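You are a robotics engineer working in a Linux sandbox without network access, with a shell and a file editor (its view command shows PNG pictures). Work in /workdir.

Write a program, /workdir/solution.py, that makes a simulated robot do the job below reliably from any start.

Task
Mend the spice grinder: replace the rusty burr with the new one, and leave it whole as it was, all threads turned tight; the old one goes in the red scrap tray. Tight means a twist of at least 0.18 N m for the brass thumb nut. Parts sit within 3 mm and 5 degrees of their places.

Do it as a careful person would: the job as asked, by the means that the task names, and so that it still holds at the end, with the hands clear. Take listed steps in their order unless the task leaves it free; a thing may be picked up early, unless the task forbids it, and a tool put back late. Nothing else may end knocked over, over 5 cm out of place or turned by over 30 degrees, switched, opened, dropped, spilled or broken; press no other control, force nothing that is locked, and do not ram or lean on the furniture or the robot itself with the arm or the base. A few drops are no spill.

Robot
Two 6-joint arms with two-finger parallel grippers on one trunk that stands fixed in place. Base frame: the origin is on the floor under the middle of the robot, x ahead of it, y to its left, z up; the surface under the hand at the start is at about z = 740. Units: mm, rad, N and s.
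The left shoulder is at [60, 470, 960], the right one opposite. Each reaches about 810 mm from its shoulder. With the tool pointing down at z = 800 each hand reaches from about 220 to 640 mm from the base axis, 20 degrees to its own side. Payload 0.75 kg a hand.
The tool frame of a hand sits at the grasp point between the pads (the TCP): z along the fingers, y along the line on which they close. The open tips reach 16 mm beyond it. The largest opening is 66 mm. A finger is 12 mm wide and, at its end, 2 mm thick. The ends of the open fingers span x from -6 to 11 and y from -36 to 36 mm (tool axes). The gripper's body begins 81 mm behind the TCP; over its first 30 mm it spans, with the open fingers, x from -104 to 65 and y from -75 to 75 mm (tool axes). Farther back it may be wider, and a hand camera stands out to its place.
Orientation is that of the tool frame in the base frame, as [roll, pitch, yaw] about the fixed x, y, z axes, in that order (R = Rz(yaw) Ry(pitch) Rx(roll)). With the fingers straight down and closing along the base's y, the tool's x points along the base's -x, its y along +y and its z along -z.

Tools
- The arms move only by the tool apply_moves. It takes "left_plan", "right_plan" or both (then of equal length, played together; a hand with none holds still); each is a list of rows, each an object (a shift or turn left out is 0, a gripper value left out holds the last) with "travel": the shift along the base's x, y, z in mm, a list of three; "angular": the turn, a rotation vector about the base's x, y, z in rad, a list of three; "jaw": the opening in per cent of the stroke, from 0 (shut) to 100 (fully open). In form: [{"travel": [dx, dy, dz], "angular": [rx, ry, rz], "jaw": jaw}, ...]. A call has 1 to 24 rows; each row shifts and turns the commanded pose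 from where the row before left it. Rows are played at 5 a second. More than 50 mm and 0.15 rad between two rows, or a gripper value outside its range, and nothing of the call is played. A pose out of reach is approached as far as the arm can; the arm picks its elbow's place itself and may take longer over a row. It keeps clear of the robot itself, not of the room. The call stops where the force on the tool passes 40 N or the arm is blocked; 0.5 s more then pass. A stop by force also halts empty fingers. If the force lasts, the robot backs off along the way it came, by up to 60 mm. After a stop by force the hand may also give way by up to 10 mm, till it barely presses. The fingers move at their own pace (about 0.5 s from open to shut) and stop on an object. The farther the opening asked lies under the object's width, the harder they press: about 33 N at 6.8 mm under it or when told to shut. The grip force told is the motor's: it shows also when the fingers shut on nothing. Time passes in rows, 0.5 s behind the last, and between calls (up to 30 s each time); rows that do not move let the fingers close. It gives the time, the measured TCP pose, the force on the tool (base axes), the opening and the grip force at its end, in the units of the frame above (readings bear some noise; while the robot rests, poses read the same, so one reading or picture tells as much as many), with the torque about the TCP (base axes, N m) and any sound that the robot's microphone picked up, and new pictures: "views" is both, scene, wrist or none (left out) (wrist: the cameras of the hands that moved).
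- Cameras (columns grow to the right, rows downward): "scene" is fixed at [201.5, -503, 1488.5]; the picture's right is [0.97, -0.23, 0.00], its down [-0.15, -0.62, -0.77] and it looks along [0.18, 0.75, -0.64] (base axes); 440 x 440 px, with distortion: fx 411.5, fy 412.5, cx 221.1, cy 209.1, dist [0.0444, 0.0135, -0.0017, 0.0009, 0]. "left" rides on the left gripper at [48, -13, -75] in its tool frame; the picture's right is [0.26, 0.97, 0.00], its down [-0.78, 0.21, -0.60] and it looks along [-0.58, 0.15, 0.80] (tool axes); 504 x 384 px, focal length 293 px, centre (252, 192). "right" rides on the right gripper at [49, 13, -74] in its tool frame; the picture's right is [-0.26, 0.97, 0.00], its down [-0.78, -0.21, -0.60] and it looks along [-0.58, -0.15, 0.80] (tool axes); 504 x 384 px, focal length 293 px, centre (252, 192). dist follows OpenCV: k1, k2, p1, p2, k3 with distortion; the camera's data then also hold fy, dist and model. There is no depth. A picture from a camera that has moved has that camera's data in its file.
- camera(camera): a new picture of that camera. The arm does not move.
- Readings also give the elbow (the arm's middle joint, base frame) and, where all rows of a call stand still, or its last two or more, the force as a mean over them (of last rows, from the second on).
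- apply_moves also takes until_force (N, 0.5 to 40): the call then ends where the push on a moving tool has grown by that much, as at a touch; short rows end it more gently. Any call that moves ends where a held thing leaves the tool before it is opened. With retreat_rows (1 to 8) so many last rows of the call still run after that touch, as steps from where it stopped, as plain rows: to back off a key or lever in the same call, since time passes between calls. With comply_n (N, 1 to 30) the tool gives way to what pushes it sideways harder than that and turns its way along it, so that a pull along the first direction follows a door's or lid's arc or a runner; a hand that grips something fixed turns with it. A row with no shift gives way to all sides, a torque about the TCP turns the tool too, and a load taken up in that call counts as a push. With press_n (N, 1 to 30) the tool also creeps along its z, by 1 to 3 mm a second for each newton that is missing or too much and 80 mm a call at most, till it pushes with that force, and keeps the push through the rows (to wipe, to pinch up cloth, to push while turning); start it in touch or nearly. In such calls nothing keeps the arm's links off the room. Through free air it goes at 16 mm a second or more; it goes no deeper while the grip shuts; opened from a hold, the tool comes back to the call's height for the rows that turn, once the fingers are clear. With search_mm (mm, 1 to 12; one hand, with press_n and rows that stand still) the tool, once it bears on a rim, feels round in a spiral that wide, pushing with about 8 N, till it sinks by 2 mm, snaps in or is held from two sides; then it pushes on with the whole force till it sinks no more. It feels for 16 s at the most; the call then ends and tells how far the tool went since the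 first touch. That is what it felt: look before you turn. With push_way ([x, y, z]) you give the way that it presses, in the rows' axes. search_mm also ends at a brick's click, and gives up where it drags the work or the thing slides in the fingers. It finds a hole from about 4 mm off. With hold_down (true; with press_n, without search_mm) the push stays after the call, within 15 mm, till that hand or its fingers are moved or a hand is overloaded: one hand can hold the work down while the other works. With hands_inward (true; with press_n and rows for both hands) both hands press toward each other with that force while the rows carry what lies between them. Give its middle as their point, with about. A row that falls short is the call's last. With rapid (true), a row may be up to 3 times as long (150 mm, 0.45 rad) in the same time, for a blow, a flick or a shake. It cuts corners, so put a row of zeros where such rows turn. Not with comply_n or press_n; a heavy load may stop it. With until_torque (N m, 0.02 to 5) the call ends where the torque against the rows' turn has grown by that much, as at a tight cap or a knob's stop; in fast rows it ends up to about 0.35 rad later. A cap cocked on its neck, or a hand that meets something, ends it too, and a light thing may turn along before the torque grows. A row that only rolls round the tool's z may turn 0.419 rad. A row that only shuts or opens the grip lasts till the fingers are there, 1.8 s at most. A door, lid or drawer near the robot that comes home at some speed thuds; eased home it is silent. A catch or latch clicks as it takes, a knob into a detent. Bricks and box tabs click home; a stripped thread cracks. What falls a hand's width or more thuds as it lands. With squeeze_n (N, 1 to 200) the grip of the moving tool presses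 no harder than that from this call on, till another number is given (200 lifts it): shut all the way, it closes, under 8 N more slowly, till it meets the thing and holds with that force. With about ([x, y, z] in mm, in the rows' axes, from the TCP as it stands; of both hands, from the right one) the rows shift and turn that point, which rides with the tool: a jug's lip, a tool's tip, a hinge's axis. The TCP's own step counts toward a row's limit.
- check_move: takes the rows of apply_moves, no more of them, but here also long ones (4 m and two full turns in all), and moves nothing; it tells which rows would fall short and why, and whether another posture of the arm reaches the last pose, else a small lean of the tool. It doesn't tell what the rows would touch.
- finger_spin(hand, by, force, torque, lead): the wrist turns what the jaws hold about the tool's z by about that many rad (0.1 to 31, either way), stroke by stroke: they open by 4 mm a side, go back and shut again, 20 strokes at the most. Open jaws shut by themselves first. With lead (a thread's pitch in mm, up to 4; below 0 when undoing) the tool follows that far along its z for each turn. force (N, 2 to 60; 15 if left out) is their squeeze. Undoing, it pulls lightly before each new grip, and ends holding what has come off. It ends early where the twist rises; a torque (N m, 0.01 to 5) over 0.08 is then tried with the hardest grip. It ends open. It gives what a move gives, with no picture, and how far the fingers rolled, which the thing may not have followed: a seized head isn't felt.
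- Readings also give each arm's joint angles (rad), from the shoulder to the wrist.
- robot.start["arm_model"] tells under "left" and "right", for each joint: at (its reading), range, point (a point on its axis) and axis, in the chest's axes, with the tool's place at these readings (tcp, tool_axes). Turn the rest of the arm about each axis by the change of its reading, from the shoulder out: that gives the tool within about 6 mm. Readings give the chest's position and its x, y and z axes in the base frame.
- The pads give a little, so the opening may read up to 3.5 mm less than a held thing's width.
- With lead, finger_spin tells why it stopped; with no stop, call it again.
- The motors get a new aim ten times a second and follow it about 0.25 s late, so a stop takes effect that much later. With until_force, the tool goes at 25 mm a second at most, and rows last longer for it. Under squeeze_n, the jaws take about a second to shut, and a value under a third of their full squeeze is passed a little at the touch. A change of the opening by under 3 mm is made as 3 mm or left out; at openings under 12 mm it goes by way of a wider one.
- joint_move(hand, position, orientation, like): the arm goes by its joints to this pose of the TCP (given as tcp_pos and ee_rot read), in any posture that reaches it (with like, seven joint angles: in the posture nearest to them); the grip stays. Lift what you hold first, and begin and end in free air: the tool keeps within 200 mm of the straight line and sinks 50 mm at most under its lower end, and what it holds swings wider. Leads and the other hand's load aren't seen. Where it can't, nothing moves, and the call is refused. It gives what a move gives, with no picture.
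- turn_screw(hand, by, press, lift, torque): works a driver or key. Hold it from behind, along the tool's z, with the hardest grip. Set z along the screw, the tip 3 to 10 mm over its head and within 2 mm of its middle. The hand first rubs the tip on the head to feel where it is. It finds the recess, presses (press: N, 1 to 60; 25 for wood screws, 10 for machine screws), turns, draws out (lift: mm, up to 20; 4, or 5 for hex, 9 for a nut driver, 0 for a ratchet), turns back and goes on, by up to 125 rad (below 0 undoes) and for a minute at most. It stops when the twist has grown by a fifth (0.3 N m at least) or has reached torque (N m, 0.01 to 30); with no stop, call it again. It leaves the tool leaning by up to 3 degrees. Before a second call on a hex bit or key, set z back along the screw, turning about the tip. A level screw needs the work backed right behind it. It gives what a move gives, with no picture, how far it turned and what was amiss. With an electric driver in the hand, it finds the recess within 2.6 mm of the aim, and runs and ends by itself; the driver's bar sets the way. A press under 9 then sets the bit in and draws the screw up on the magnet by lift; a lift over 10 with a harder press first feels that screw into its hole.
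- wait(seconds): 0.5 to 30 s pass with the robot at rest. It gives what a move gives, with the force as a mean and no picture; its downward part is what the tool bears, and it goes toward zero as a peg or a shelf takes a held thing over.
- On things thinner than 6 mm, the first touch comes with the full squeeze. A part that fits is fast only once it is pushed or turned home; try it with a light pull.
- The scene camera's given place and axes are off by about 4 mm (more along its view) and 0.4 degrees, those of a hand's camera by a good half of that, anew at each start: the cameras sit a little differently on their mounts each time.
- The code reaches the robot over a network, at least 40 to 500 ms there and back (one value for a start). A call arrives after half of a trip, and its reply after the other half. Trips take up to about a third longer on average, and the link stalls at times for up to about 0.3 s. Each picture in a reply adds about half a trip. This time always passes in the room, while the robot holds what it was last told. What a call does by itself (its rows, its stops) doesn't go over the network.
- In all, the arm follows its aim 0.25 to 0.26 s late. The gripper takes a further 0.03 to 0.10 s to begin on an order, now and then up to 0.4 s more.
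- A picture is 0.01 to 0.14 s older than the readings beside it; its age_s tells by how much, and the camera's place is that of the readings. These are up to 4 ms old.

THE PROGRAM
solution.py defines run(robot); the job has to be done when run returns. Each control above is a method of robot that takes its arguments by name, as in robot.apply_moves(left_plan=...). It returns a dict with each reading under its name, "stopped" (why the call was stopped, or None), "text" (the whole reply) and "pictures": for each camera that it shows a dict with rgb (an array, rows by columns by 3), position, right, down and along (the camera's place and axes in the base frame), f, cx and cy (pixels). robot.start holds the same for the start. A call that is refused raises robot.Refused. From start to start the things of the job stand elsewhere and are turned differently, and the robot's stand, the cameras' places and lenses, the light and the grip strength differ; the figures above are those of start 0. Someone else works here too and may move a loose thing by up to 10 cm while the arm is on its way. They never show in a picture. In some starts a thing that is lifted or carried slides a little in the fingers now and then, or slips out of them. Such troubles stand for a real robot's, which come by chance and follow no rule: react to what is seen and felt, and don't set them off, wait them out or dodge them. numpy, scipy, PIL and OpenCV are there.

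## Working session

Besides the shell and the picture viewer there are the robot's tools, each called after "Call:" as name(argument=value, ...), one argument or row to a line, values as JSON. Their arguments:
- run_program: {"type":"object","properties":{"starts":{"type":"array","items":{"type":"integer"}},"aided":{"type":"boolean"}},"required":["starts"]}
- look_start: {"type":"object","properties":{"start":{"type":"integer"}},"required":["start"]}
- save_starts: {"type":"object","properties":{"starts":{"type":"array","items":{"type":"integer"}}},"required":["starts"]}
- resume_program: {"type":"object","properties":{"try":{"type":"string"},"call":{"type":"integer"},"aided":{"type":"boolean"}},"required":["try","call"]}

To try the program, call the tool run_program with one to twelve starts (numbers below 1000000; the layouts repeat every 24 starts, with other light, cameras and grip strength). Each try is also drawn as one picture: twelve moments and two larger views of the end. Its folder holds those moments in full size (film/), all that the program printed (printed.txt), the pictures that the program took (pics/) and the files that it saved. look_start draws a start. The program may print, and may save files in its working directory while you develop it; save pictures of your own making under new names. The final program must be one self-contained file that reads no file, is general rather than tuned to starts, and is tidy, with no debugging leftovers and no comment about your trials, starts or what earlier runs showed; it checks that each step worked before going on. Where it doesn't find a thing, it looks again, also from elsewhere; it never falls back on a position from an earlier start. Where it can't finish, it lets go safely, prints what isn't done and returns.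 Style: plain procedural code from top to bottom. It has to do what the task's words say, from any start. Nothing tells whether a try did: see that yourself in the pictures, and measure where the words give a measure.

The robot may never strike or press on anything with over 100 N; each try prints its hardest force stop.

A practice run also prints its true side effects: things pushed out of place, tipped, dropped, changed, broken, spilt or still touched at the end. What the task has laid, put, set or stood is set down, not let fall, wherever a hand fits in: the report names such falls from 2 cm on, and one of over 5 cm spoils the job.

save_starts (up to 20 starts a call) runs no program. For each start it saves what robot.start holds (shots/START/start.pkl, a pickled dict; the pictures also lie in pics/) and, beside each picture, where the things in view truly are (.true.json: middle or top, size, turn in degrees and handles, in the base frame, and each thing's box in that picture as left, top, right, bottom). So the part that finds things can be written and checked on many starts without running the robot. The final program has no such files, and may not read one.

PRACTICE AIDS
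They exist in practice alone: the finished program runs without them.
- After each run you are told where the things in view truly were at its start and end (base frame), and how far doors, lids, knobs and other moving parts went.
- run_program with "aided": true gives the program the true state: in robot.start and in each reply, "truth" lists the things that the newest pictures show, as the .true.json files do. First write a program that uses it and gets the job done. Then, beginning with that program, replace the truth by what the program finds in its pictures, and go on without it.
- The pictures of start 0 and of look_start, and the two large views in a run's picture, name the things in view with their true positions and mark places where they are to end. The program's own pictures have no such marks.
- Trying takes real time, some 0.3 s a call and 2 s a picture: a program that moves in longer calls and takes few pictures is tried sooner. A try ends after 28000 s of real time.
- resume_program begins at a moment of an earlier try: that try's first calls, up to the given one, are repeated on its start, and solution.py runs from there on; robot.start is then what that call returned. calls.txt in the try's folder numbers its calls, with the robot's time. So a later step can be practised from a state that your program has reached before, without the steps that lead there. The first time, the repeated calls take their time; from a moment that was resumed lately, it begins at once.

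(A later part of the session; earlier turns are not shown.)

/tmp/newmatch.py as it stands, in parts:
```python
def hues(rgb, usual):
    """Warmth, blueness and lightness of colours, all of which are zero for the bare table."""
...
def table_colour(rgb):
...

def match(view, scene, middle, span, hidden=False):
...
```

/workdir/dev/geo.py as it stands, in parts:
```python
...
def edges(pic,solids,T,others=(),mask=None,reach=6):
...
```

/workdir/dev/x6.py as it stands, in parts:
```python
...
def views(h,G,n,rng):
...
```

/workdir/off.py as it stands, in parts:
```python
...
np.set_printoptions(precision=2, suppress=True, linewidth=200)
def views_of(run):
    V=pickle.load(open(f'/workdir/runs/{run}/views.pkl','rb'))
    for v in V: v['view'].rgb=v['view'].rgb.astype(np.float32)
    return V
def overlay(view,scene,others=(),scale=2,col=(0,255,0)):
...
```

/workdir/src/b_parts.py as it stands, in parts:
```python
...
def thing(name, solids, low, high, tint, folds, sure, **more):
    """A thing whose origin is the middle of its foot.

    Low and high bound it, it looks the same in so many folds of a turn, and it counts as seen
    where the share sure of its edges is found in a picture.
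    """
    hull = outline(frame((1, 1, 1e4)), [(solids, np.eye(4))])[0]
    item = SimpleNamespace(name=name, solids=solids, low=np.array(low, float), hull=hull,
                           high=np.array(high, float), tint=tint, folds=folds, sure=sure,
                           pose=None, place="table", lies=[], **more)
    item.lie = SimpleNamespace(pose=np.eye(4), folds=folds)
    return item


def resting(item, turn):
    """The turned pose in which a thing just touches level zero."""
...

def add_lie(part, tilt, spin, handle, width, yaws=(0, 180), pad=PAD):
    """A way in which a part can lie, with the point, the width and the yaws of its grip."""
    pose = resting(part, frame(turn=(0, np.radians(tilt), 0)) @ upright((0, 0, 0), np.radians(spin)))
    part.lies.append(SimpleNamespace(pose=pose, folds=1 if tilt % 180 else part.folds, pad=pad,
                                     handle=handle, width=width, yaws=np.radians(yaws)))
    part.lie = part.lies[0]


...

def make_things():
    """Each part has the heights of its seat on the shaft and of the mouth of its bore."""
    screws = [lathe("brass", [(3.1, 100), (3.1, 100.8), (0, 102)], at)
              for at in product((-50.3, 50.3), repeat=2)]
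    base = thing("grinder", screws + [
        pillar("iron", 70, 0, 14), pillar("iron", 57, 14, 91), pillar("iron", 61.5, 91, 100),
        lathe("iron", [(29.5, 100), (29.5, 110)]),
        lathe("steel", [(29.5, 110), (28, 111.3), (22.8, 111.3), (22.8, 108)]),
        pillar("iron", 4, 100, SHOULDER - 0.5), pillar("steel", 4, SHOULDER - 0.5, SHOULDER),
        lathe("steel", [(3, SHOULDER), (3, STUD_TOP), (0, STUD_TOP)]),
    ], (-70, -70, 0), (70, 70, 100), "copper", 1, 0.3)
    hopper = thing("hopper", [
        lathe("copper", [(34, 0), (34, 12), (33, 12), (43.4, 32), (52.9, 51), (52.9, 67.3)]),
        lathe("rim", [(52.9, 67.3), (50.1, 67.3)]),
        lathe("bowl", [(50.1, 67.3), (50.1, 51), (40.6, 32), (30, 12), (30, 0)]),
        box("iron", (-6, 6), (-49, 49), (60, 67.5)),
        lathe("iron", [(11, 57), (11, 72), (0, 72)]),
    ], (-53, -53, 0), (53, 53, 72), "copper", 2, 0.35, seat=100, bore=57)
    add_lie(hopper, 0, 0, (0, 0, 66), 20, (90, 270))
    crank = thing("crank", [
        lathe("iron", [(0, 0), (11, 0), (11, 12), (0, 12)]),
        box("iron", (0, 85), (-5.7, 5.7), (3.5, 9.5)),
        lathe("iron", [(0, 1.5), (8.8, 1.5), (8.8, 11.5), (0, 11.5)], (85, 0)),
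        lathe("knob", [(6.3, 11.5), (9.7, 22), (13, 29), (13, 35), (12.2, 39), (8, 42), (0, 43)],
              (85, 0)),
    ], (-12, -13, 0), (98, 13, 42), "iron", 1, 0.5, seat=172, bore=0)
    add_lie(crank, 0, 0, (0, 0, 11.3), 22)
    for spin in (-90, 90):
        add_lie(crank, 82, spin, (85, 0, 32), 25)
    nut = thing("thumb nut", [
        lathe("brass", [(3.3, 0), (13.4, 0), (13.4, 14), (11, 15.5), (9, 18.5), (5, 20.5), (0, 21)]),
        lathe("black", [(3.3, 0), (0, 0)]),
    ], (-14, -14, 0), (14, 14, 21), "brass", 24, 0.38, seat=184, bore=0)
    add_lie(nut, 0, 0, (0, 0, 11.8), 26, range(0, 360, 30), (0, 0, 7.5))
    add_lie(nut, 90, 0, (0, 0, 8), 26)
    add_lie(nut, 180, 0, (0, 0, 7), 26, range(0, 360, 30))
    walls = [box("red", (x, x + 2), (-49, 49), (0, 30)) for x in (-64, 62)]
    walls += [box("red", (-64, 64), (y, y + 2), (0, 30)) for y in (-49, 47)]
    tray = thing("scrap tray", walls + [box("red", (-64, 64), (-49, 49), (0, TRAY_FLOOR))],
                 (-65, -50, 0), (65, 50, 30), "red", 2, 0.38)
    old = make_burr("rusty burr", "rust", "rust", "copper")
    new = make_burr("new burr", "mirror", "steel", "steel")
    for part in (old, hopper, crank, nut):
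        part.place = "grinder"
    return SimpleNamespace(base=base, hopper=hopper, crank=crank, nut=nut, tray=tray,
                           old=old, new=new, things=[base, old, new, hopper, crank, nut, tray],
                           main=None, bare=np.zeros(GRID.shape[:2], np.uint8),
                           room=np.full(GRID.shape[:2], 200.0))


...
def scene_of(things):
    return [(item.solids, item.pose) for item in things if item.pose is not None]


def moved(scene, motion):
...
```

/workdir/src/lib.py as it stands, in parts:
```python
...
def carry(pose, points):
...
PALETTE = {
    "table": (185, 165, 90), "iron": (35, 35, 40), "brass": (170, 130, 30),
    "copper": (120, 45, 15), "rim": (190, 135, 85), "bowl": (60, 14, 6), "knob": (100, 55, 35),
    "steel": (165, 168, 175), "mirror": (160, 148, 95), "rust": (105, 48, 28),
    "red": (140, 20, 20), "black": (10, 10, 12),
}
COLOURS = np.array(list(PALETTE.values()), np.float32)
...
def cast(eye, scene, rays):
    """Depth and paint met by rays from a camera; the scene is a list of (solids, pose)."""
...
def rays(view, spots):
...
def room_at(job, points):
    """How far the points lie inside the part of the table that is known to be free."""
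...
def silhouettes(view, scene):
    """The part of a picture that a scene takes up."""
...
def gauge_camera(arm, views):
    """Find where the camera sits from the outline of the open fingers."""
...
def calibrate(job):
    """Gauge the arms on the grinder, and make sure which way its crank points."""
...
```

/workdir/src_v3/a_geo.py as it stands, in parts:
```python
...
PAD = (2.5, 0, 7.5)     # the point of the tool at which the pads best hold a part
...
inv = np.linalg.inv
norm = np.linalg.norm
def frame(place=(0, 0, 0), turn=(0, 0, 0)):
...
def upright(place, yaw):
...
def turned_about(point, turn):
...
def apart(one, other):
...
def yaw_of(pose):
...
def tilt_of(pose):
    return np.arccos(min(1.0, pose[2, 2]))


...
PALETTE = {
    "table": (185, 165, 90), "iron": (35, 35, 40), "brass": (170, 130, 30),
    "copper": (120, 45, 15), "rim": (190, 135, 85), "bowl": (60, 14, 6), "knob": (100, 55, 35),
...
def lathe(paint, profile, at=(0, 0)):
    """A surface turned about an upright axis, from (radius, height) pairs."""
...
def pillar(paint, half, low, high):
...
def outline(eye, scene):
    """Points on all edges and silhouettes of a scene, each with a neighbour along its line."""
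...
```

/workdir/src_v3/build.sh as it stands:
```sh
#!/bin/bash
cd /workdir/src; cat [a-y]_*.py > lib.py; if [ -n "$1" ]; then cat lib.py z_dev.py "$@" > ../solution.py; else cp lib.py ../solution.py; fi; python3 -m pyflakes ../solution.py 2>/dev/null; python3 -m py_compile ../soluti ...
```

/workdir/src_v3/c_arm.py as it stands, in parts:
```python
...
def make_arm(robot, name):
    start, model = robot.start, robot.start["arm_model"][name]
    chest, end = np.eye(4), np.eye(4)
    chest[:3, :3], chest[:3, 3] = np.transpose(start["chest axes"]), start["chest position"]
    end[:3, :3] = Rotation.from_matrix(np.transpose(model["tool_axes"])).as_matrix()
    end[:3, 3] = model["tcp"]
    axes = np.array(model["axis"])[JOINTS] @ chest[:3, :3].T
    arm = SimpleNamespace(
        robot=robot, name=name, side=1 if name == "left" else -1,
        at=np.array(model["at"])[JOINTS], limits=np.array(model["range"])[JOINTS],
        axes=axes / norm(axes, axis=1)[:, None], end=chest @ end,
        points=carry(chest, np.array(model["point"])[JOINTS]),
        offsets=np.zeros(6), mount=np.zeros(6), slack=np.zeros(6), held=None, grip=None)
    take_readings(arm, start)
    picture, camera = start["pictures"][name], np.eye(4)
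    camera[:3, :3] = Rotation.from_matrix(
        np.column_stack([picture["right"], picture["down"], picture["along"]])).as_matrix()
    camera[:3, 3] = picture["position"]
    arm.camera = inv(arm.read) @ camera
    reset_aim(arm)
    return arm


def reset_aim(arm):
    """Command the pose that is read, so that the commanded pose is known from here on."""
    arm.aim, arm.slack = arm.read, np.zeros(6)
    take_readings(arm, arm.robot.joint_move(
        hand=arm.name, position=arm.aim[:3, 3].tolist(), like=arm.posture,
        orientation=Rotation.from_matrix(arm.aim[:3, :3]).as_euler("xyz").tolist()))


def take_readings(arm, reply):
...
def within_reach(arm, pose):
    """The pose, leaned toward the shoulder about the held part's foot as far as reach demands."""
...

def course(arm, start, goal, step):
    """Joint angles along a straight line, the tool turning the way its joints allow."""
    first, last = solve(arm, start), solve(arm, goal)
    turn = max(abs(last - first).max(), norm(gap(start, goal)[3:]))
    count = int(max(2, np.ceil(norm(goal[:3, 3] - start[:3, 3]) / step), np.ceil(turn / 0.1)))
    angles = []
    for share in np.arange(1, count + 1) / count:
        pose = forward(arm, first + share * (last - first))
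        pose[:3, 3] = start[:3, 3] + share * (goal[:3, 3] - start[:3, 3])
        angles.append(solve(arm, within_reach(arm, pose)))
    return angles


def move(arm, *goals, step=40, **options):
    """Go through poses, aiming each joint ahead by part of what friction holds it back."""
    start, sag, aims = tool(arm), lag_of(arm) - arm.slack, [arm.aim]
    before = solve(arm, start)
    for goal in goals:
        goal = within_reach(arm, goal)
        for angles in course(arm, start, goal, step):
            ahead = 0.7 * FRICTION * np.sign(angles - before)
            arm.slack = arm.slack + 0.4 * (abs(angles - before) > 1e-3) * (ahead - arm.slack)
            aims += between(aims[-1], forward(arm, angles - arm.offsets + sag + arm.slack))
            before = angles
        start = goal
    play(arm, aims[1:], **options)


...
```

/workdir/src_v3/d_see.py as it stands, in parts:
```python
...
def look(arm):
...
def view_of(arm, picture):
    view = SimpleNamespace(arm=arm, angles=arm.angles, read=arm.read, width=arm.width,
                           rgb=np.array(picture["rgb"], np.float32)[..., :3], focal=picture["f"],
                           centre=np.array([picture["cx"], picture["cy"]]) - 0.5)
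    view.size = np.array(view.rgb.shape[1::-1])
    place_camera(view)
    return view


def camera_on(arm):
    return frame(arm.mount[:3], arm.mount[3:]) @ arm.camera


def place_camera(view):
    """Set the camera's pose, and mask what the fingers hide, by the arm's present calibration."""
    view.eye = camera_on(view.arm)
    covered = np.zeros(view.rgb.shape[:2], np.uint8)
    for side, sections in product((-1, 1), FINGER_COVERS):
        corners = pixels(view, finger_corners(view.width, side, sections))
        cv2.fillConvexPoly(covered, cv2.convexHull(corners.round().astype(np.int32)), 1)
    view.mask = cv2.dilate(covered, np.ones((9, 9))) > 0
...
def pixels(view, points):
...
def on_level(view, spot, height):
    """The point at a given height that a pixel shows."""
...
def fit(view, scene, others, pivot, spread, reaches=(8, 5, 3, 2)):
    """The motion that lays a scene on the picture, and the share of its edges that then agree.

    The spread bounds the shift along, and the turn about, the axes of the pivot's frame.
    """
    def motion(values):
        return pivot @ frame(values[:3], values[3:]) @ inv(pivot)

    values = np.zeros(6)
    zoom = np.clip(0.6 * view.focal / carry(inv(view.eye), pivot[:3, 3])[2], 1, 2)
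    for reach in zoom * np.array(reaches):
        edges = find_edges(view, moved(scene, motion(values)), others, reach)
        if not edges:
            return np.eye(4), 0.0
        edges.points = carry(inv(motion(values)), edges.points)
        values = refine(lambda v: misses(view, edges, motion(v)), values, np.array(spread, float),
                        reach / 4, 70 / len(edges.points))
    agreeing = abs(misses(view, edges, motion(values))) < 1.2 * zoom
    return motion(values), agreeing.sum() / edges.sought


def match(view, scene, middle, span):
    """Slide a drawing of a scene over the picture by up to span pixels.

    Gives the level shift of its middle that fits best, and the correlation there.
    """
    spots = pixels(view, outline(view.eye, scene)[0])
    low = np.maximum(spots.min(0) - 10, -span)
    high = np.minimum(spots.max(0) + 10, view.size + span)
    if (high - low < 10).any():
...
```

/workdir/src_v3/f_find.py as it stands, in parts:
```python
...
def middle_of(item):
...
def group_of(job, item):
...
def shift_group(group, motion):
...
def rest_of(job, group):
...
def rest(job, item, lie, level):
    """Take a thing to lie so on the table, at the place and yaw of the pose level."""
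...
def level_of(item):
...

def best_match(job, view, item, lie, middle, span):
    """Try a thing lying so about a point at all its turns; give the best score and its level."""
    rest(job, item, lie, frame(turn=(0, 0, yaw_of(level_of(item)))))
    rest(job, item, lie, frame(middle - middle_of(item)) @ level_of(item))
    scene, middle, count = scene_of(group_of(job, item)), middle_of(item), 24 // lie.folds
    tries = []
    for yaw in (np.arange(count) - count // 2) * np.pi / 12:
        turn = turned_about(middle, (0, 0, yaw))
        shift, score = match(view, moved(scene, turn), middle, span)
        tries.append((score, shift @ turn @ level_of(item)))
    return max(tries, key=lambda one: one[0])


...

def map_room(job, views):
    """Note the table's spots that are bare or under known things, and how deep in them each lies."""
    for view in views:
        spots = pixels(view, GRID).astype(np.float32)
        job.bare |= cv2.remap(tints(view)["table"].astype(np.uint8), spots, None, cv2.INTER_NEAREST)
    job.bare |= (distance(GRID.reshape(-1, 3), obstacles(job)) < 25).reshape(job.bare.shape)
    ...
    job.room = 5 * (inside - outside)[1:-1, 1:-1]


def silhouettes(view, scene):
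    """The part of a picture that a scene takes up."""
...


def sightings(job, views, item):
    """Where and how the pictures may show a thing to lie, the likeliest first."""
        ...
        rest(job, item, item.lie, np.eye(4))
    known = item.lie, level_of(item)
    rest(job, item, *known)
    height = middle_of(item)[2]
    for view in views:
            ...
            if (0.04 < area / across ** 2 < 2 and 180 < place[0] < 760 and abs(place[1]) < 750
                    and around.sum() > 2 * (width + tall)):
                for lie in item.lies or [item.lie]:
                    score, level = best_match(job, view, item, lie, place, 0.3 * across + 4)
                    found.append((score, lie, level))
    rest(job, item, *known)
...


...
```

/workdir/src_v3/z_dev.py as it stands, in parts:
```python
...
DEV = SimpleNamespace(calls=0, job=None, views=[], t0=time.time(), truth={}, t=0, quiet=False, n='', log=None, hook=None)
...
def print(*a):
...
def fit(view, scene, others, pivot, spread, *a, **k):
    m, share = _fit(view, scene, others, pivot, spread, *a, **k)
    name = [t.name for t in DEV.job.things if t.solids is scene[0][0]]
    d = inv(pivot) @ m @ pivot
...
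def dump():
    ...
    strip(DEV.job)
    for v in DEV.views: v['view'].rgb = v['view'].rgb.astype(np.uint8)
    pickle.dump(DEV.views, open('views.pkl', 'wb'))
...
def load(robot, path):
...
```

View /tmp/ov.png

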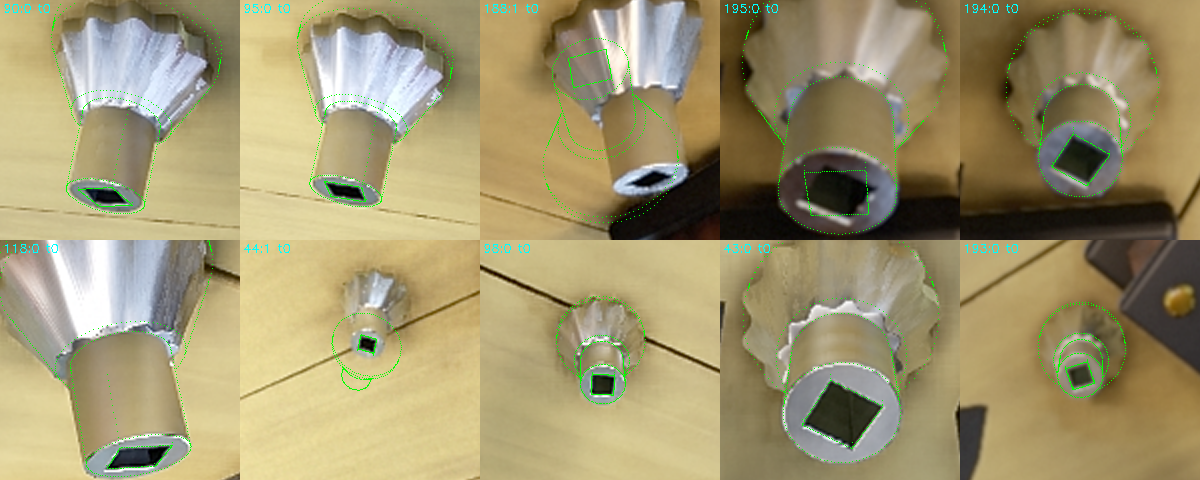

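```bash
cd /workdir; cat > /tmp/e4.py <<'E'
exec(open('/workdir/off.py').read()); exec(open('/tmp/newmatch.py').read())
from collections import defaultdict
import glob
acc=defaultdict(list); job=make_things(); S={t.name:t for t in job.things}; stats=defaultdict(list)
def sample(view,scene,others,name):
    g=np.stack(np.meshgrid(np.arange(5,499,3),np.arange(5,379,3)),-1).reshape(-1,2)
    d,p=cast(view.eye,scene,rays(view,g)); d2,_=cast(view.eye,others,rays(view,g)) if others else (np.full(len(g),np.inf),0)
    ok=np.isfinite(d)&(d<d2)&~view.mask[g[:,1],g[:,0]]
    for k in set(p[ok]):
        m=ok&(p==k)
        if m.sum()>8: acc[name,list(PALETTE)[k]].append(np.median(view.rgb[g[m,1],g[m,0]]/view.usual*COLOURS[0],axis=0))
for d in sorted(glob.glob('/workdir/runs/021_*'))[int(sys.argv[1])::4]:
    V=views_of(d.split('/')[-1]); us=[]
    for v in V:
        view=v['view']; view.usual=table_colour(view.rgb); view.hues=hues(view.rgb,view.usual); us.append(view.usual)
        if not v['fits']: continue
        f=max(v['fits'],key=lambda f:f['share']); view.eye=f['eye']; name=f['name'][0] if f['name'] else '?'
        if name=='?' or f['share']<0.25: continue
        swap=lambda sc:[(S[[n for n in S if len(S[n].solids)==len(so) and 0][0]].solids if 0 else so,p) for so,p in sc]
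        sc=moved(f['scene'],f['motion']); mid=carry(sc[0][1],(0,0,100 if name=='grinder' else 10))
        dice=match(view,sc,mid,1,silhouettes(view,f['others']))[1]
        held=[n for n,(p,pl) in v['things'].items() if pl=='hand']; on=len(sc)
        stats[name,on,tuple(held)].append((dice,f['share']))
        if v['call']%3==0 or name!='grinder': sample(view,sc,list(f['others']),name)
    us=np.array(us); print(d[-8:],np.percentile(us,[5,50,95],axis=0).round().tolist())
for k,v in sorted(acc.items()): print(k,len(v),np.median(v,axis=0).round())
for k,v in sorted(stats.items()): v=np.array(v); print(k,len(v),'dice',np.percentile(v[:,0],[0,50,100]),'share',np.percentile(v[:,1],[0,50,100]))
E
python3 /tmp/e4.py 0
```

```text
1_start0 [[143.0, 126.0, 81.0], [169.0, 152.0, 96.0], [198.0, 174.0, 106.0]]
1_start2 [[184.0, 159.0, 94.0], [200.0, 175.0, 107.0], [221.0, 196.0, 126.0]]
1_start6 [[167.0, 155.0, 101.0], [188.0, 174.0, 117.0], [215.0, 195.0, 133.0]]
('crank', 'iron') 11 [28. 25. 24.]
('crank', 'knob') 11 [60. 36. 19.]
('grinder', 'black') 2 [49. 20. 11.]
('grinder', 'bowl') 40 [32.  4.  2.]
('grinder', 'brass') 29 [111.  81.  15.]
('grinder', 'copper') 3 [106.  60.  24.]
('grinder', 'iron') 50 [33. 30. 28.]
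('grinder', 'knob') 28 [20.  4.  1.]
('grinder', 'mirror') 24 [33. 23. 16.]
('grinder', 'rim') 40 [159.  90.  46.]
('grinder', 'rust') 24 [3. 1. 1.]
('grinder', 'steel') 50 [83. 65. 47.]
('hopper', 'bowl') 9 [64. 14.  2.]
('hopper', 'copper') 1 [139.  89.  39.]
('hopper', 'iron') 9 [41. 37. 34.]
('hopper', 'rim') 9 [171.  94.  48.]
('new burr', 'black') 16 [23. 23. 12.]
('new burr', 'mirror') 18 [148. 130.  79.]
('new burr', 'steel') 18 [120. 119. 102.]
('rusty burr', 'black') 8 [16.  2.  1.]
('rusty burr', 'rust') 8 [82. 27.  8.]
('scrap tray', 'red') 6 [139.  25.  18.]
('thumb nut', 'brass') 9 [131.  94.  19.]
('thumb nut', 'knob') 9 [111.  78.  13.]
('crank', 1, ()) 11 dice [0.55 0.81 0.85] share [0.6  0.72 0.75]
('grinder', 1, ('new burr',)) 9 dice [0.87 0.87 0.91] share [0.78 0.83 0.87]
('grinder', 2, ()) 6 dice [0.82 0.86 0.91] share [0.74 0.77 0.85]
('grinder', 2, ('hopper',)) 9 dice [0. 0. 0.] share [0.46 0.58 0.72]
('grinder', 3, ()) 6 dice [0.86 0.91 0.93] share [0.58 0.61 0.68]
('grinder', 3, ('crank',)) 9 dice [0.81 0.85 0.9 ] share [0.42 0.44 0.53]
('grinder', 4, ()) 6 dice [0.84 0.89 0.93] share [0.4  0.48 0.57]
('grinder', 4, ('thumb nut',)) 9 dice [0.85 0.87 0.9 ] share [0.34 0.53 0.58]
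('grinder', 5, ()) 88 dice [0.69 0.88 0.93] share [0.37 0.52 0.76]
('hopper', 1, ()) 9 dice [0.5  0.89 0.92] share [0.56 0.64 0.83]
('new burr', 1, ()) 18 dice [0.   0.76 0.78] share [0.68 0.97 1.  ]
('rusty burr', 1, ()) 8 dice [0.62 0.77 0.83] share [0.25 0.62 0.74]
('scrap tray', 1, ()) 3 dice [0.94 0.95 0.96] share [0.64 0.78 0.87]
('scrap tray', 1, ('rusty burr',)) 3 dice [0.86 0.87 0.91] share [0.8  0.82 1.  ]
('thumb nut', 1, ()) 9 dice [0.   0.73 0.79] share [0.74 0.85 0.91]
```

```bash
cd /workdir/src; python3 - <<'E'
import re
def sub(f, a, b, n=1):
    s=open(f).read(); assert s.count(a)>=1, (f,a); 
    assert n!=1 or s.count(a)==1, (f,a,s.count(a))
    open(f,'w').write(s.replace(a,b))
def cut(f, start, end, new):
    s=open(f).read(); i=s.index(start); j=s.index(end,i+1) if end else len(s)
    open(f,'w').write(s[:i]+new+s[j:])
sub('a_geo.py','return np.arccos(min(1.0, pose[2, 2]))','return np.arccos(np.clip(pose[2, 2], -1, 1))')
sub('a_geo.py','"brass": (170, 130, 30)','"brass": (150, 110, 22)')
# parts
sub('b_parts.py','item.lie = SimpleNamespace(pose=np.eye(4), folds=folds)','item.lie = SimpleNamespace(pose=np.eye(4), folds=folds, solids=solids)')
cut('b_parts.py','def add_lie','def make_things','''def add_lie(part, tilt, spin, handle, width, yaws=(0, 180), pad=PAD, solids=None):
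    """A way in which a part can lie on the table: its grip's point, width and yaws, and its look."""
    pose = resting(part, frame(turn=(0, np.radians(tilt), 0)) @ upright((0, 0, 0), np.radians(spin)))
    part.lies.append(SimpleNamespace(pose=pose, folds=1 if tilt % 180 else part.folds, pad=pad,
                                     handle=handle, width=width, yaws=np.radians(yaws),
                                     solids=solids or part.solids))
    part.lie = part.lies[0]


def make_burr(name, body, top, tint):
    """Bright steel mirrors the table on its steep faces, and the ceiling on those that look up."""
    def solids(side):
        return [lathe(top, [(0, 0), (19.2, 0)]), lathe(top, [(8.9, 36), (0, 36)]),
                lathe(side, [(19.2, 0), (19.2, 3), (11.5, 18), (8.9, 18), (8.9, 36)]),
                pillar("black", 4.5, -0.05, 36.05)]

    burr = thing(name, solids(body), (-19, -19, 0), (19, 19, 36), tint, 4, 0.65, seat=100, bore=0)
    add_lie(burr, 0, 0, (0, 0, 28), 18, range(0, 360, 15))
    add_lie(burr, 106, 0, (0, 0, 29), 18, solids=solids(top))
    add_lie(burr, 180, 0, (0, 0, 3), 35, range(0, 360, 30))
    return burr


def make_nut():
    """On the grinder the nut's knurled side mirrors the dark bowl."""
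    def solids(side):
        return [lathe(side, [(13.4, 0), (13.4, 14)]),
                lathe("brass", [(13.4, 14), (11, 15.5), (9, 18.5), (5, 20.5), (0, 21)]),
                lathe("brass", [(13.4, 0), (3.3, 0)]), lathe("black", [(3.3, 0), (0, 0)])]

    nut = thing("thumb nut", solids("knob"), (-14, -14, 0), (14, 14, 21), "brass", 24, 0.65,
                seat=184, bore=0)
    add_lie(nut, 0, 0, (0, 0, 11.8), 26, range(0, 360, 30), (0, 0, 7.5), solids("brass"))
    add_lie(nut, 90, 0, (0, 0, 8), 26, solids=solids("brass"))
    add_lie(nut, 180, 0, (0, 0, 7), 26, range(0, 360, 30), solids=solids("brass"))
    return nut


''')
cut('b_parts.py','    nut = thing("thumb nut", [\n','    walls = [box','')
sub('b_parts.py','"copper", 1, 0.3)','"copper", 1, 0.4)'); sub('b_parts.py','"copper", 2, 0.35,','"copper", 2, 0.5,'); sub('b_parts.py','"iron", 1, 0.5,','"iron", 1, 0.6,'); sub('b_parts.py','"red", 2, 0.38)','"red", 2, 0.5)')
sub('b_parts.py','''    for part in (old, hopper, crank, nut):''','''    nut = make_nut()
    for part in (old, hopper, crank, nut):''')
sub('b_parts.py','''    return [(item.solids, item.pose) for item in things if item.pose is not None]''','''    return [(item.solids if item.place in ("grinder", "hand") else item.lie.solids, item.pose)
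            for item in things if item.pose is not None]''')
sub('b_parts.py','''and it counts as seen
    where the share sure of its edges is found in a picture.''','''and it is where it was
    expected if the share sure of its edges is found there in a picture.''')
# arm
sub('c_arm.py','''    arm.aim, arm.slack = arm.read, np.zeros(6)
    take_readings(arm, arm.robot.joint_move(
        hand=arm.name, position=arm.aim[:3, 3].tolist(), like=arm.posture,
        orientation=Rotation.from_matrix(arm.aim[:3, :3]).as_euler("xyz").tolist()))
''','''    try:
        reply = arm.robot.joint_move(
            hand=arm.name, position=arm.read[:3, 3].tolist(), like=arm.posture,
            orientation=Rotation.from_matrix(arm.read[:3, :3]).as_euler("xyz").tolist())
    except arm.robot.Refused:
        return
    arm.aim, arm.slack = arm.read, np.zeros(6)
    take_readings(arm, reply)
''')
sub('c_arm.py','''    arm.camera = inv(arm.read) @ camera
''','''    arm.camera, arm.aim = inv(arm.read) @ camera, arm.read
''')
sub('c_arm.py','''def course(arm, start, goal, step):''','''def course(arm, start, goal, step, least=2):''')
sub('c_arm.py','count = int(max(2, np.ceil(norm(goal[:3, 3] - start[:3, 3]) / step), np.ceil(turn / 0.1)))','count = int(max(least, np.ceil(apart(start, goal) / step), np.ceil(turn / 0.1)))')
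sub('c_arm.py','''    for goal in goals:
        goal = within_reach(arm, goal)
        for angles in course(arm, start, goal, step):''','''    for number, goal in enumerate(goals, 1):
        goal = within_reach(arm, goal)
        for angles in course(arm, start, goal, step, 1 + (number == len(goals))):''')
# see
sub('d_see.py','''    view.size = np.array(view.rgb.shape[1::-1])
    place_camera(view)
    return view
''','''    view.size = np.array(view.rgb.shape[1::-1])
    red, green, blue = cv2.split(view.rgb + 4)
    yellow = (green > 1.25 * blue) & (green > 0.7 * red) & (green < 1.1 * red) & (green > 70)
    view.table = np.median(view.rgb[yellow], axis=0) if yellow.sum() > 500 else COLOURS[0]
    view.hues = hues(view.rgb / view.table)
    place_camera(view)
    return view


def hues(colours):
    """Warmth, blueness and lightness of colours that are given as multiples of the table's."""
    red, green, blue = np.moveaxis(colours, -1, 0)
    light = (red + green) / 2
    return np.stack([1.3 * (red - green) / (red + green + 0.1), (blue - light) / (blue + light + 0.1),
                     0.8 * (light - 1) / (light + 1)], -1)
''')
sub('d_see.py','return motion(values), agreeing.sum() / edges.sought','return motion(values), agreeing.sum() / (edges.sought + 8)')
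cut('d_see.py','def match(',None,'''def match(view, scene, middle, span, hidden=False):
    """Slide a drawing of a scene over the picture by up to span pixels.

    Gives the level shift of its middle that fits best, and how alike the hues are there, up to 1.
    """
    spots = pixels(view, outline(view.eye, scene)[0])
    low = np.maximum(spots.min(0) - 10, -span)
    high = np.minimum(spots.max(0) + 10, view.size + span)
    if (high - low < 10).any():
        return np.eye(4), 0.0
    grain = int((high - low).max() // 80) + 1
    low, high, span = (low // grain).astype(int), (high // grain).astype(int), int(span / grain) + 1
    grid = np.stack(np.meshgrid(*map(np.arange, low, high)), -1)
    depth, paint = cast(view.eye, scene, rays(view, (grid.reshape(-1, 2) + 0.5) * grain - 0.5))
    drawing = cv2.GaussianBlur(hues(COLOURS / COLOURS[0])[paint].reshape(*grid.shape[:2], 3), (3, 3), 0)
    zone = cv2.dilate(np.isfinite(depth).reshape(grid.shape[:2]).astype(np.float32), np.ones((9, 9)))

    width, height = view.size // grain
    seen = ~(view.mask | hidden)[..., None]
    both = np.dstack([view.hues * seen, seen])[:height * grain, :width * grain].astype(np.float32)
    both = cv2.resize(both, (width, height), interpolation=cv2.INTER_AREA)
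    both = np.pad(both, ((3 * span,) * 2, (3 * span,) * 2, (0, 0)))
    both = both[low[1] + 2 * span:high[1] + 4 * span, low[0] + 2 * span:high[0] + 4 * span]
    picture, seen = both[..., :3], both[..., 3]
    shared, ours, theirs = (cv2.matchTemplate(image, kernel, cv2.TM_CCORR) for image, kernel in (
        (picture, drawing), ((picture ** 2).sum(2), zone), (0.3 + 0.7 * seen, (drawing ** 2).sum(2))))
    score = 2 * shared / (ours + theirs + 1)
    best = np.unravel_index(score.argmax(), score.shape)
    spot = pixels(view, middle) + grain * (np.array(best[::-1]) - span)
    return frame(on_level(view, spot, middle[2]) - middle), score[best]


def silhouettes(view, scene):
    """The part of a picture that a scene takes up."""
    covered = np.zeros(view.mask.shape, np.uint8)
    for solids, pose in scene:
        for solid in solids:
            points = outline(view.eye, [([solid], pose)])[0]
            if carry(inv(view.eye), points)[:, 2].min() > 20:
                corners = pixels(view, points).round().astype(np.int32)
                cv2.fillConvexPoly(covered, cv2.convexHull(corners), 1)
    return cv2.dilate(covered, np.ones((7, 7))) > 0


''')
# find
cut('f_find.py','def silhouettes(','def sightings(','')
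cut('f_find.py','def best_match(','def map_room(','''def lies_of(item):
    return item.lies if item.place == "lost" else [item.lie]


def match_lying(job, view, item, lie, middle, span, hidden):
    """Lay a thing so where and as turned it best matches a picture, about a point; give the score."""
    rest(job, item, lie, frame(turn=(0, 0, yaw_of(level_of(item)))))
    rest(job, item, lie, frame(middle - middle_of(item)) @ level_of(item))
    count = 24 // lie.folds
    for steps, reach in ((np.arange(count) - count // 2, span), ((0, -1 / 3, 1 / 3), 6)):
        scene, middle, tries = scene_of(group_of(job, item)), middle_of(item), []
        for step in steps:
            turn = turned_about(middle, (0, 0, step * np.pi / 12))
            shift, score = match(view, moved(scene, turn), middle, reach, hidden)
            tries.append((score, shift @ turn @ level_of(item)))
        score, level = max(tries, key=lambda one: one[0])
        rest(job, item, lie, level)
    return score


def fit_lying(job, view, item, turn):
    """Fit a thing on the table to a picture; give the share of its edges that agree."""
    group = group_of(job, item)
    level = (1, 0.005, 0.005) if job.main else (20, 0.06, 0.06)
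    motion, share = fit(view, scene_of(group), rest_of(job, group), frame(middle_of(item)),
                        (10, 10, *level, turn))
    shift_group(group, motion)
    return share


def locate(job, view, item, wide=False):
    """Correct the pose of a thing on the table from a picture; tell whether it was seen."""
    known, middle, tries = (item.lie, level_of(item)), middle_of(item), []
    if not wide:
        rest(job, item, *known)
        if fit_lying(job, view, item, 0.02 if item is job.base else 0.2) > item.sure:
            return True
    hidden = silhouettes(view, rest_of(job, group_of(job, item)))
    for lie in lies_of(item):
        score = match_lying(job, view, item, lie, middle, 120, hidden)
        share = fit_lying(job, view, item, 0.1)
        if score + share > 1.1 and room_at(job, middle_of(item)[None]) > -20:
            tries.append((score + 0.2 * share, lie, level_of(item)))
    rest(job, item, *(max(tries, key=lambda one: one[0])[1:] if tries else known))
    return bool(tries)


def tints(view):
    """Masks of a picture by kind of colour, judged against the table's own colour."""
    usual = view.table + 4
    red, green, blue = cv2.split((cv2.GaussianBlur(view.rgb, (3, 3), 0) + 4) / usual)
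    warmth, blueness = red / green, 2 * blue / (red + green)
    grey = (usual[0] + usual[1]) / (2 * usual[2])
    masks = {
        "table": (abs(warmth - 1) < 0.17) & (abs(green - 1) < 0.42) & (blueness > 0.65)
        & (blueness < 0.45 + 0.55 * grey),
        "red": warmth > 2.4, "copper": warmth > 1.45, "iron": (green < 0.5) & (warmth < 1.3),
        "brass": (blueness < 0.65) & (warmth < 1.6),
        "steel": (blueness > 0.3 + 0.7 * grey) & (green > 0.4),
    }
    return {name: mask & ~view.mask for name, mask in masks.items()}


''')
sub('f_find.py','''                    and around.sum() > 2 * (width + tall)):
                for lie in item.lies or [item.lie]:
                    score, level = best_match(job, view, item, lie, place, 0.3 * across + 4)
                    found.append((score, lie, level))''','''                    and around.sum() > 2 * (width + tall) and room_at(job, place[None]) > -20):
                for lie in lies:
                    score = match_lying(job, view, item, lie, place, 0.5 * across + 4, taken)
                    found.append((score, lie, level_of(item)))''')
sub('f_find.py','''    known = item.lie, level_of(item)
    rest(job, item, *known)
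    height''','''    known, lies = (item.lie, level_of(item)), lies_of(item)
    rest(job, item, *known)
    height''')
sub('z_dev.py',"if t.solids is scene[0][0]]","if any(s is scene[0][0] for s in [t.solids] + [l.solids for l in t.lies])]")
sub('z_dev.py',"    for v in DEV.views: v['view'].rgb = v['view'].rgb.astype(np.uint8)","    for v in DEV.views: v['view'].rgb = v['view'].rgb.astype(np.uint8); v['view'].hues = None")
E
./build.sh; cd ..; python3 - <<'E'
s=open('off.py').read()
s=s.replace("    for v in V: v['view'].rgb=v['view'].rgb.astype(np.float32)\n","    for v in V: dress(v['view'])\n")
s=s.replace("def views_of(run):","""def dress(view,h=False):
    view.rgb=view.rgb.astype(np.float32); red, green, blue = cv2.split(view.rgb + 4)
    yellow = (green > 1.25 * blue) & (green > 0.7 * red) & (green < 1.1 * red) & (green > 70)
    view.table = np.median(view.rgb[yellow], axis=0) if yellow.sum() > 500 else COLOURS[0]
    if h: view.hues = hues(view.rgb / view.table)
def views_of(run):""")
open('off.py','w').write(s)
E
cat > extract3.py <<'E'
exec(open('/workdir/off.py').read())
import glob,os
out={}
for d in sorted(glob.glob('/workdir/runs/021_*')+glob.glob('/workdir/runs/023_*')):
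    V=pickle.load(open(d+'/views.pkl','rb')); st=sorted(glob.glob(d+'/state_*.pkl'),key=lambda s:int(s.split('_')[-1][:-4]))[0]
    n=int(st.split('_')[-1][:-4]); V=[v for v in V if v['call']<=n]; truth=V[-1]['truth']
    for v in V: v['fits']=None
    out[os.path.basename(d)]=(V,truth)
pickle.dump(out,open('/workdir/dev/bearings.pkl','wb')); print({k:len(v[0]) for k,v in out.items()})
E
python3 extract3.py
```

```text
{'021_start0': 20, '021_start1': 20, '021_start10': 20, '021_start11': 18, '021_start2': 20, '021_start3': 30, '021_start4': 21, '021_start5': 18, '021_start6': 18, '021_start7': 20, '021_start8': 20, '021_start9': 18, '023_start12': 20, '023_start13': 20, '023_start14': 18, '023_start15': 20, '023_start16': 20, '023_start17': 18, '023_start18': 20, '023_start19': 18, '023_start20': 20, '023_start21': 20, '023_start22': 20, '023_start23': 18}
```

```bash
cd /workdir; cat > /tmp/b1.py <<'E'
exec(open('/workdir/off.py').read())
import time
B=pickle.load(open('/workdir/dev/bearings.pkl','rb'))
for name,(V,truth) in list(B.items())[int(sys.argv[1])::2]:
    t0=time.time()
    views=[v['view'] for v in V]
    for w in views: dress(w,True)
    job=make_things(); arms={w.arm.name:w.arm for w in views}; job.arms=[arms['left'],arms['right']]
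    for a in job.arms: a.offsets=np.zeros(6); a.mount=np.zeros(6); a.held=None
    for w in views: place_camera(w)
    sv=views[:6]
    for arm in job.arms: gauge_camera(arm,[w for w in sv if w.arm is arm])
    for w in views: place_camera(w)
    T={k:[t for n,t in truth.items() if k in n and 'centre' in t][0] for k in ('base','new','tray')}
    s=name[4:]
    _ml=match_lying; sc=[]
    def rep(item,key):
        sc.clear(); found=sightings(job,sv,item)
        errs=[int(norm(l[:2,3]-T[key]['centre'][:2])) for _,l in found]
        return found,f" | {key} {errs} {[int(100*x) for x in sorted(sc)[::-1][:3]]}"
    def match_lying(*a):
        r=_ml(*a); sc.append(r); return r
    f,r=rep(job.base,'base'); s+=r
    rest(job,job.base,*f[0]); ok=locate(job,views[6],job.base,True); s+=f" {ok} {sc[-1]:.2f}"
    n0=7; n1=len(views)-2
    if len(views)>21: n1=18
    circle_grinder=lambda job,main: views[n0:n1]
    try: calibrate(job)
    except Trouble as e: s+=' CAL FAIL'
    s+=f" e{norm(job.base.pose[:2,3]-T['base']['centre'][:2]):.1f} y{(np.degrees(yaw_of(job.base.pose))-T['base']['yaw']+180)%360-180:.1f}"
    for w in views: place_camera(w)
    for item,key,w in ((job.new,'new',views[-2]),(job.tray,'tray',views[-1])):
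        f,r=rep(item,key); s+=r
        if f:
            rest(job,item,*f[0]); ok=locate(job,w,item,True); s+=f" {ok} {sc[-1]:.2f} e{norm(item.pose[:2,3]-T[key]['centre'][:2]):.0f}"
    match_lying=_ml
    print(s,f'{time.time()-t0:.0f}s',flush=True)
E
export OMP_NUM_THREADS=1 OPENBLAS_NUM_THREADS=1; python3 /tmp/b1.py 0 > /tmp/b1a.txt 2>&1 & python3 /tmp/b1.py 1 > /tmp/b1b.txt 2>&1; wait; cat /tmp/b1a.txt /tmp/b1b.txt
```

```text
start0 | base [14, 30, 88, 151, 197] [83, 73, 73] True 0.86 e4.1 y0.1 | new [3, 175, 113] [74, 71, 70] True 0.75 e4 | tray [6] [94, 91, 88] True 0.96 e3 19s
start10 | base [14, 383, 223] [82, 82, 74] True 0.92 e1.0 y-0.0 | new [1, 526, 412, 502, 176, 903, 514] [52, 52, 48] True 0.60 e1 | tray [5] [93, 92, 85] True 0.94 e2 20s
start2 | base [31, 13, 75, 369, 224, 365, 153] [80, 79, 75] True 0.87 e5.3 y0.3 | new [8, 360, 548] [52, 40, 32] True 0.55 e5 | tray [4] [93, 93, 89] True 0.95 e4 20s
start4 | base [18, 74, 50, 215, 226] [80, 72, 71] True 0.82 e7.0 y-0.6 | new [11, 287, 518] [53, 46, 43] True 0.58 e14 | tray [7] [94, 94, 46] True 0.95 e10 19s
start6 | base [19, 63, 402, 280, 364] [83, 82, 74] True 0.91 e2.8 y-0.1 | new [1, 323, 387, 264] [73, 72, 65] True 0.75 e3 | tray [2] [92, 89, 63] True 0.94 e2 15s
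start8 | base [10, 87, 278, 52, 57] [83, 74, 74] True 0.91 e2.9 y-0.2 | new [2, 556, 316, 139, 200] [63, 62, 60] True 0.67 e3 | tray [2] [95, 93] True 0.96 e2 18s
start12 | base [22, 47, 288, 145, 312] [86, 76, 76] True 0.89 e5.8 y-0.2 | new [7, 850, 898, 215, 454, 250, 727, 497] [63, 62, 58] True 0.59 e7 | tray [7] [93, 93, 90] True 0.95 e9 17s
start14 | base [9, 503, 335, 483] [88, 87, 70] True 0.91 e2.5 y-0.0 | new [5, 201, 569, 535] [58, 56, 42] True 0.66 e2 | tray [4] [94, 92, 65] True 0.95 e3 16s
start16 | base [20, 465, 317, 424, 427] [85, 74, 72] True 0.90 e2.7 y0.3 | new [2, 430, 520] [56, 54, 54] True 0.59 e4 | tray [2] [93, 91, 87] True 0.96 e2 19s
start18 | base [46, 16, 353, 183] [80, 73, 72] True 0.87 e7.6 y0.7 | new [6, 568, 517, 219, 481] [59, 58, 57] True 0.71 e8 | tray [10] [94, 90, 28] True 0.95 e8 18s
start20 | base [30, 344, 67] [82, 72, 71] True 0.90 e9.5 y2.0 | new [14, 559] [66, 66, 66] True 0.67 e11 | tray [13] [95, 93, 88] True 0.96 e12 19s
start22 | base [31, 16, 42, 320] [82, 79, 74] True 0.92 e3.2 y0.6 | new [1, 292, 468, 225, 492, 412, 285] [56, 46, 41] True 0.68 e2 | tray [3] [93, 92, 80] True 0.95 e3 19s
start1 | base [0, 241] [79, 78, 78] True 0.85 e2.4 y0.6 | new [5, 148, 399, 533] [56, 50, 48] True 0.61 e3 | tray [5] [95, 87, 87] True 0.95 e3 30s
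start11 | base [3, 215, 351, 374, 114] [81, 65, 65] True 0.90 e5.1 y-0.7 | new [2, 540] [57, 57, 47] True 0.60 e3 | tray [6] [94, 91, 63] True 0.96 e5 16s
start3 | base [21, 41, 375, 340, 218] [90, 90, 78] True 0.90 e4.5 y-0.8 | new [80, 443, 378, 284] [71, 69, 69] True 0.75 e4 | tray [8] [92, 91, 90] True 0.95 e6 19s
start5 | base [11, 421, 430, 265] [86, 69, 69] True 0.90 e5.2 y-0.8 | new [5, 534, 561, 532] [61, 58, 47] True 0.66 e4 | tray [12] [92, 91, 90] True 0.95 e7 14s
start7 | base [12, 59, 149, 326] [77, 77, 75] True 0.89 e12.7 y-1.2 | new [451, 6, 411, 507] [63, 60, 53] False 0.00 e451 | tray [8] [95, 90, 32] True 0.95 e9 17s
start9 | base [24, 149, 315, 440] [80, 80, 67] True 0.89 e1.3 y0.2 | new [323, 4, 449, 541] [54, 50, 44] False 0.00 e324 | tray [1] [95, 93] True 0.95 e3 14s
start13 | base [18, 464, 291] [84, 77, 76] True 0.91 e5.7 y-0.2 | new [6, 481, 517, 431] [71, 59, 46] True 0.74 e8 | tray [9] [93, 92, 84] True 0.94 e7 19s
start15 | base [17, 348, 174] [82, 76, 72] True 0.90 e2.5 y-0.2 | new [4, 462, 487] [54, 54, 54] True 0.61 e3 | tray [7] [93, 92, 81] True 0.94 e4 18s
start17 | base [29, 313, 191, 96, 71] [80, 71, 70] True 0.88 e6.6 y-0.8 | new [11, 247, 235, 836] [72, 61, 61] True 0.73 e7 | tray [9] [95, 93, 81] True 0.95 e5 15s
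start19 | base [18, 124, 295, 280, 366, 224, 375] [86, 56, 53] True 0.91 e3.8 y0.2 | new [4, 631] [67, 66, 66] True 0.65 e6 | tray [2] [94, 94, 58] True 0.95 e6 16s
start21 | base [24, 38, 343, 222] [86, 66, 65] True 0.90 e6.8 y-0.2 | new [7, 310, 549, 203] [59, 58, 55] True 0.55 e8 | tray [7] [94, 94, 93] True 0.96 e9 19s
start23 | base [26, 32, 298, 252, 376] [80, 66, 65] True 0.87 e9.9 y-0.2 | new [8] [60, 52, 26] True 0.60 e9 | tray [13] [93, 92] True 0.93 e7 16s
```

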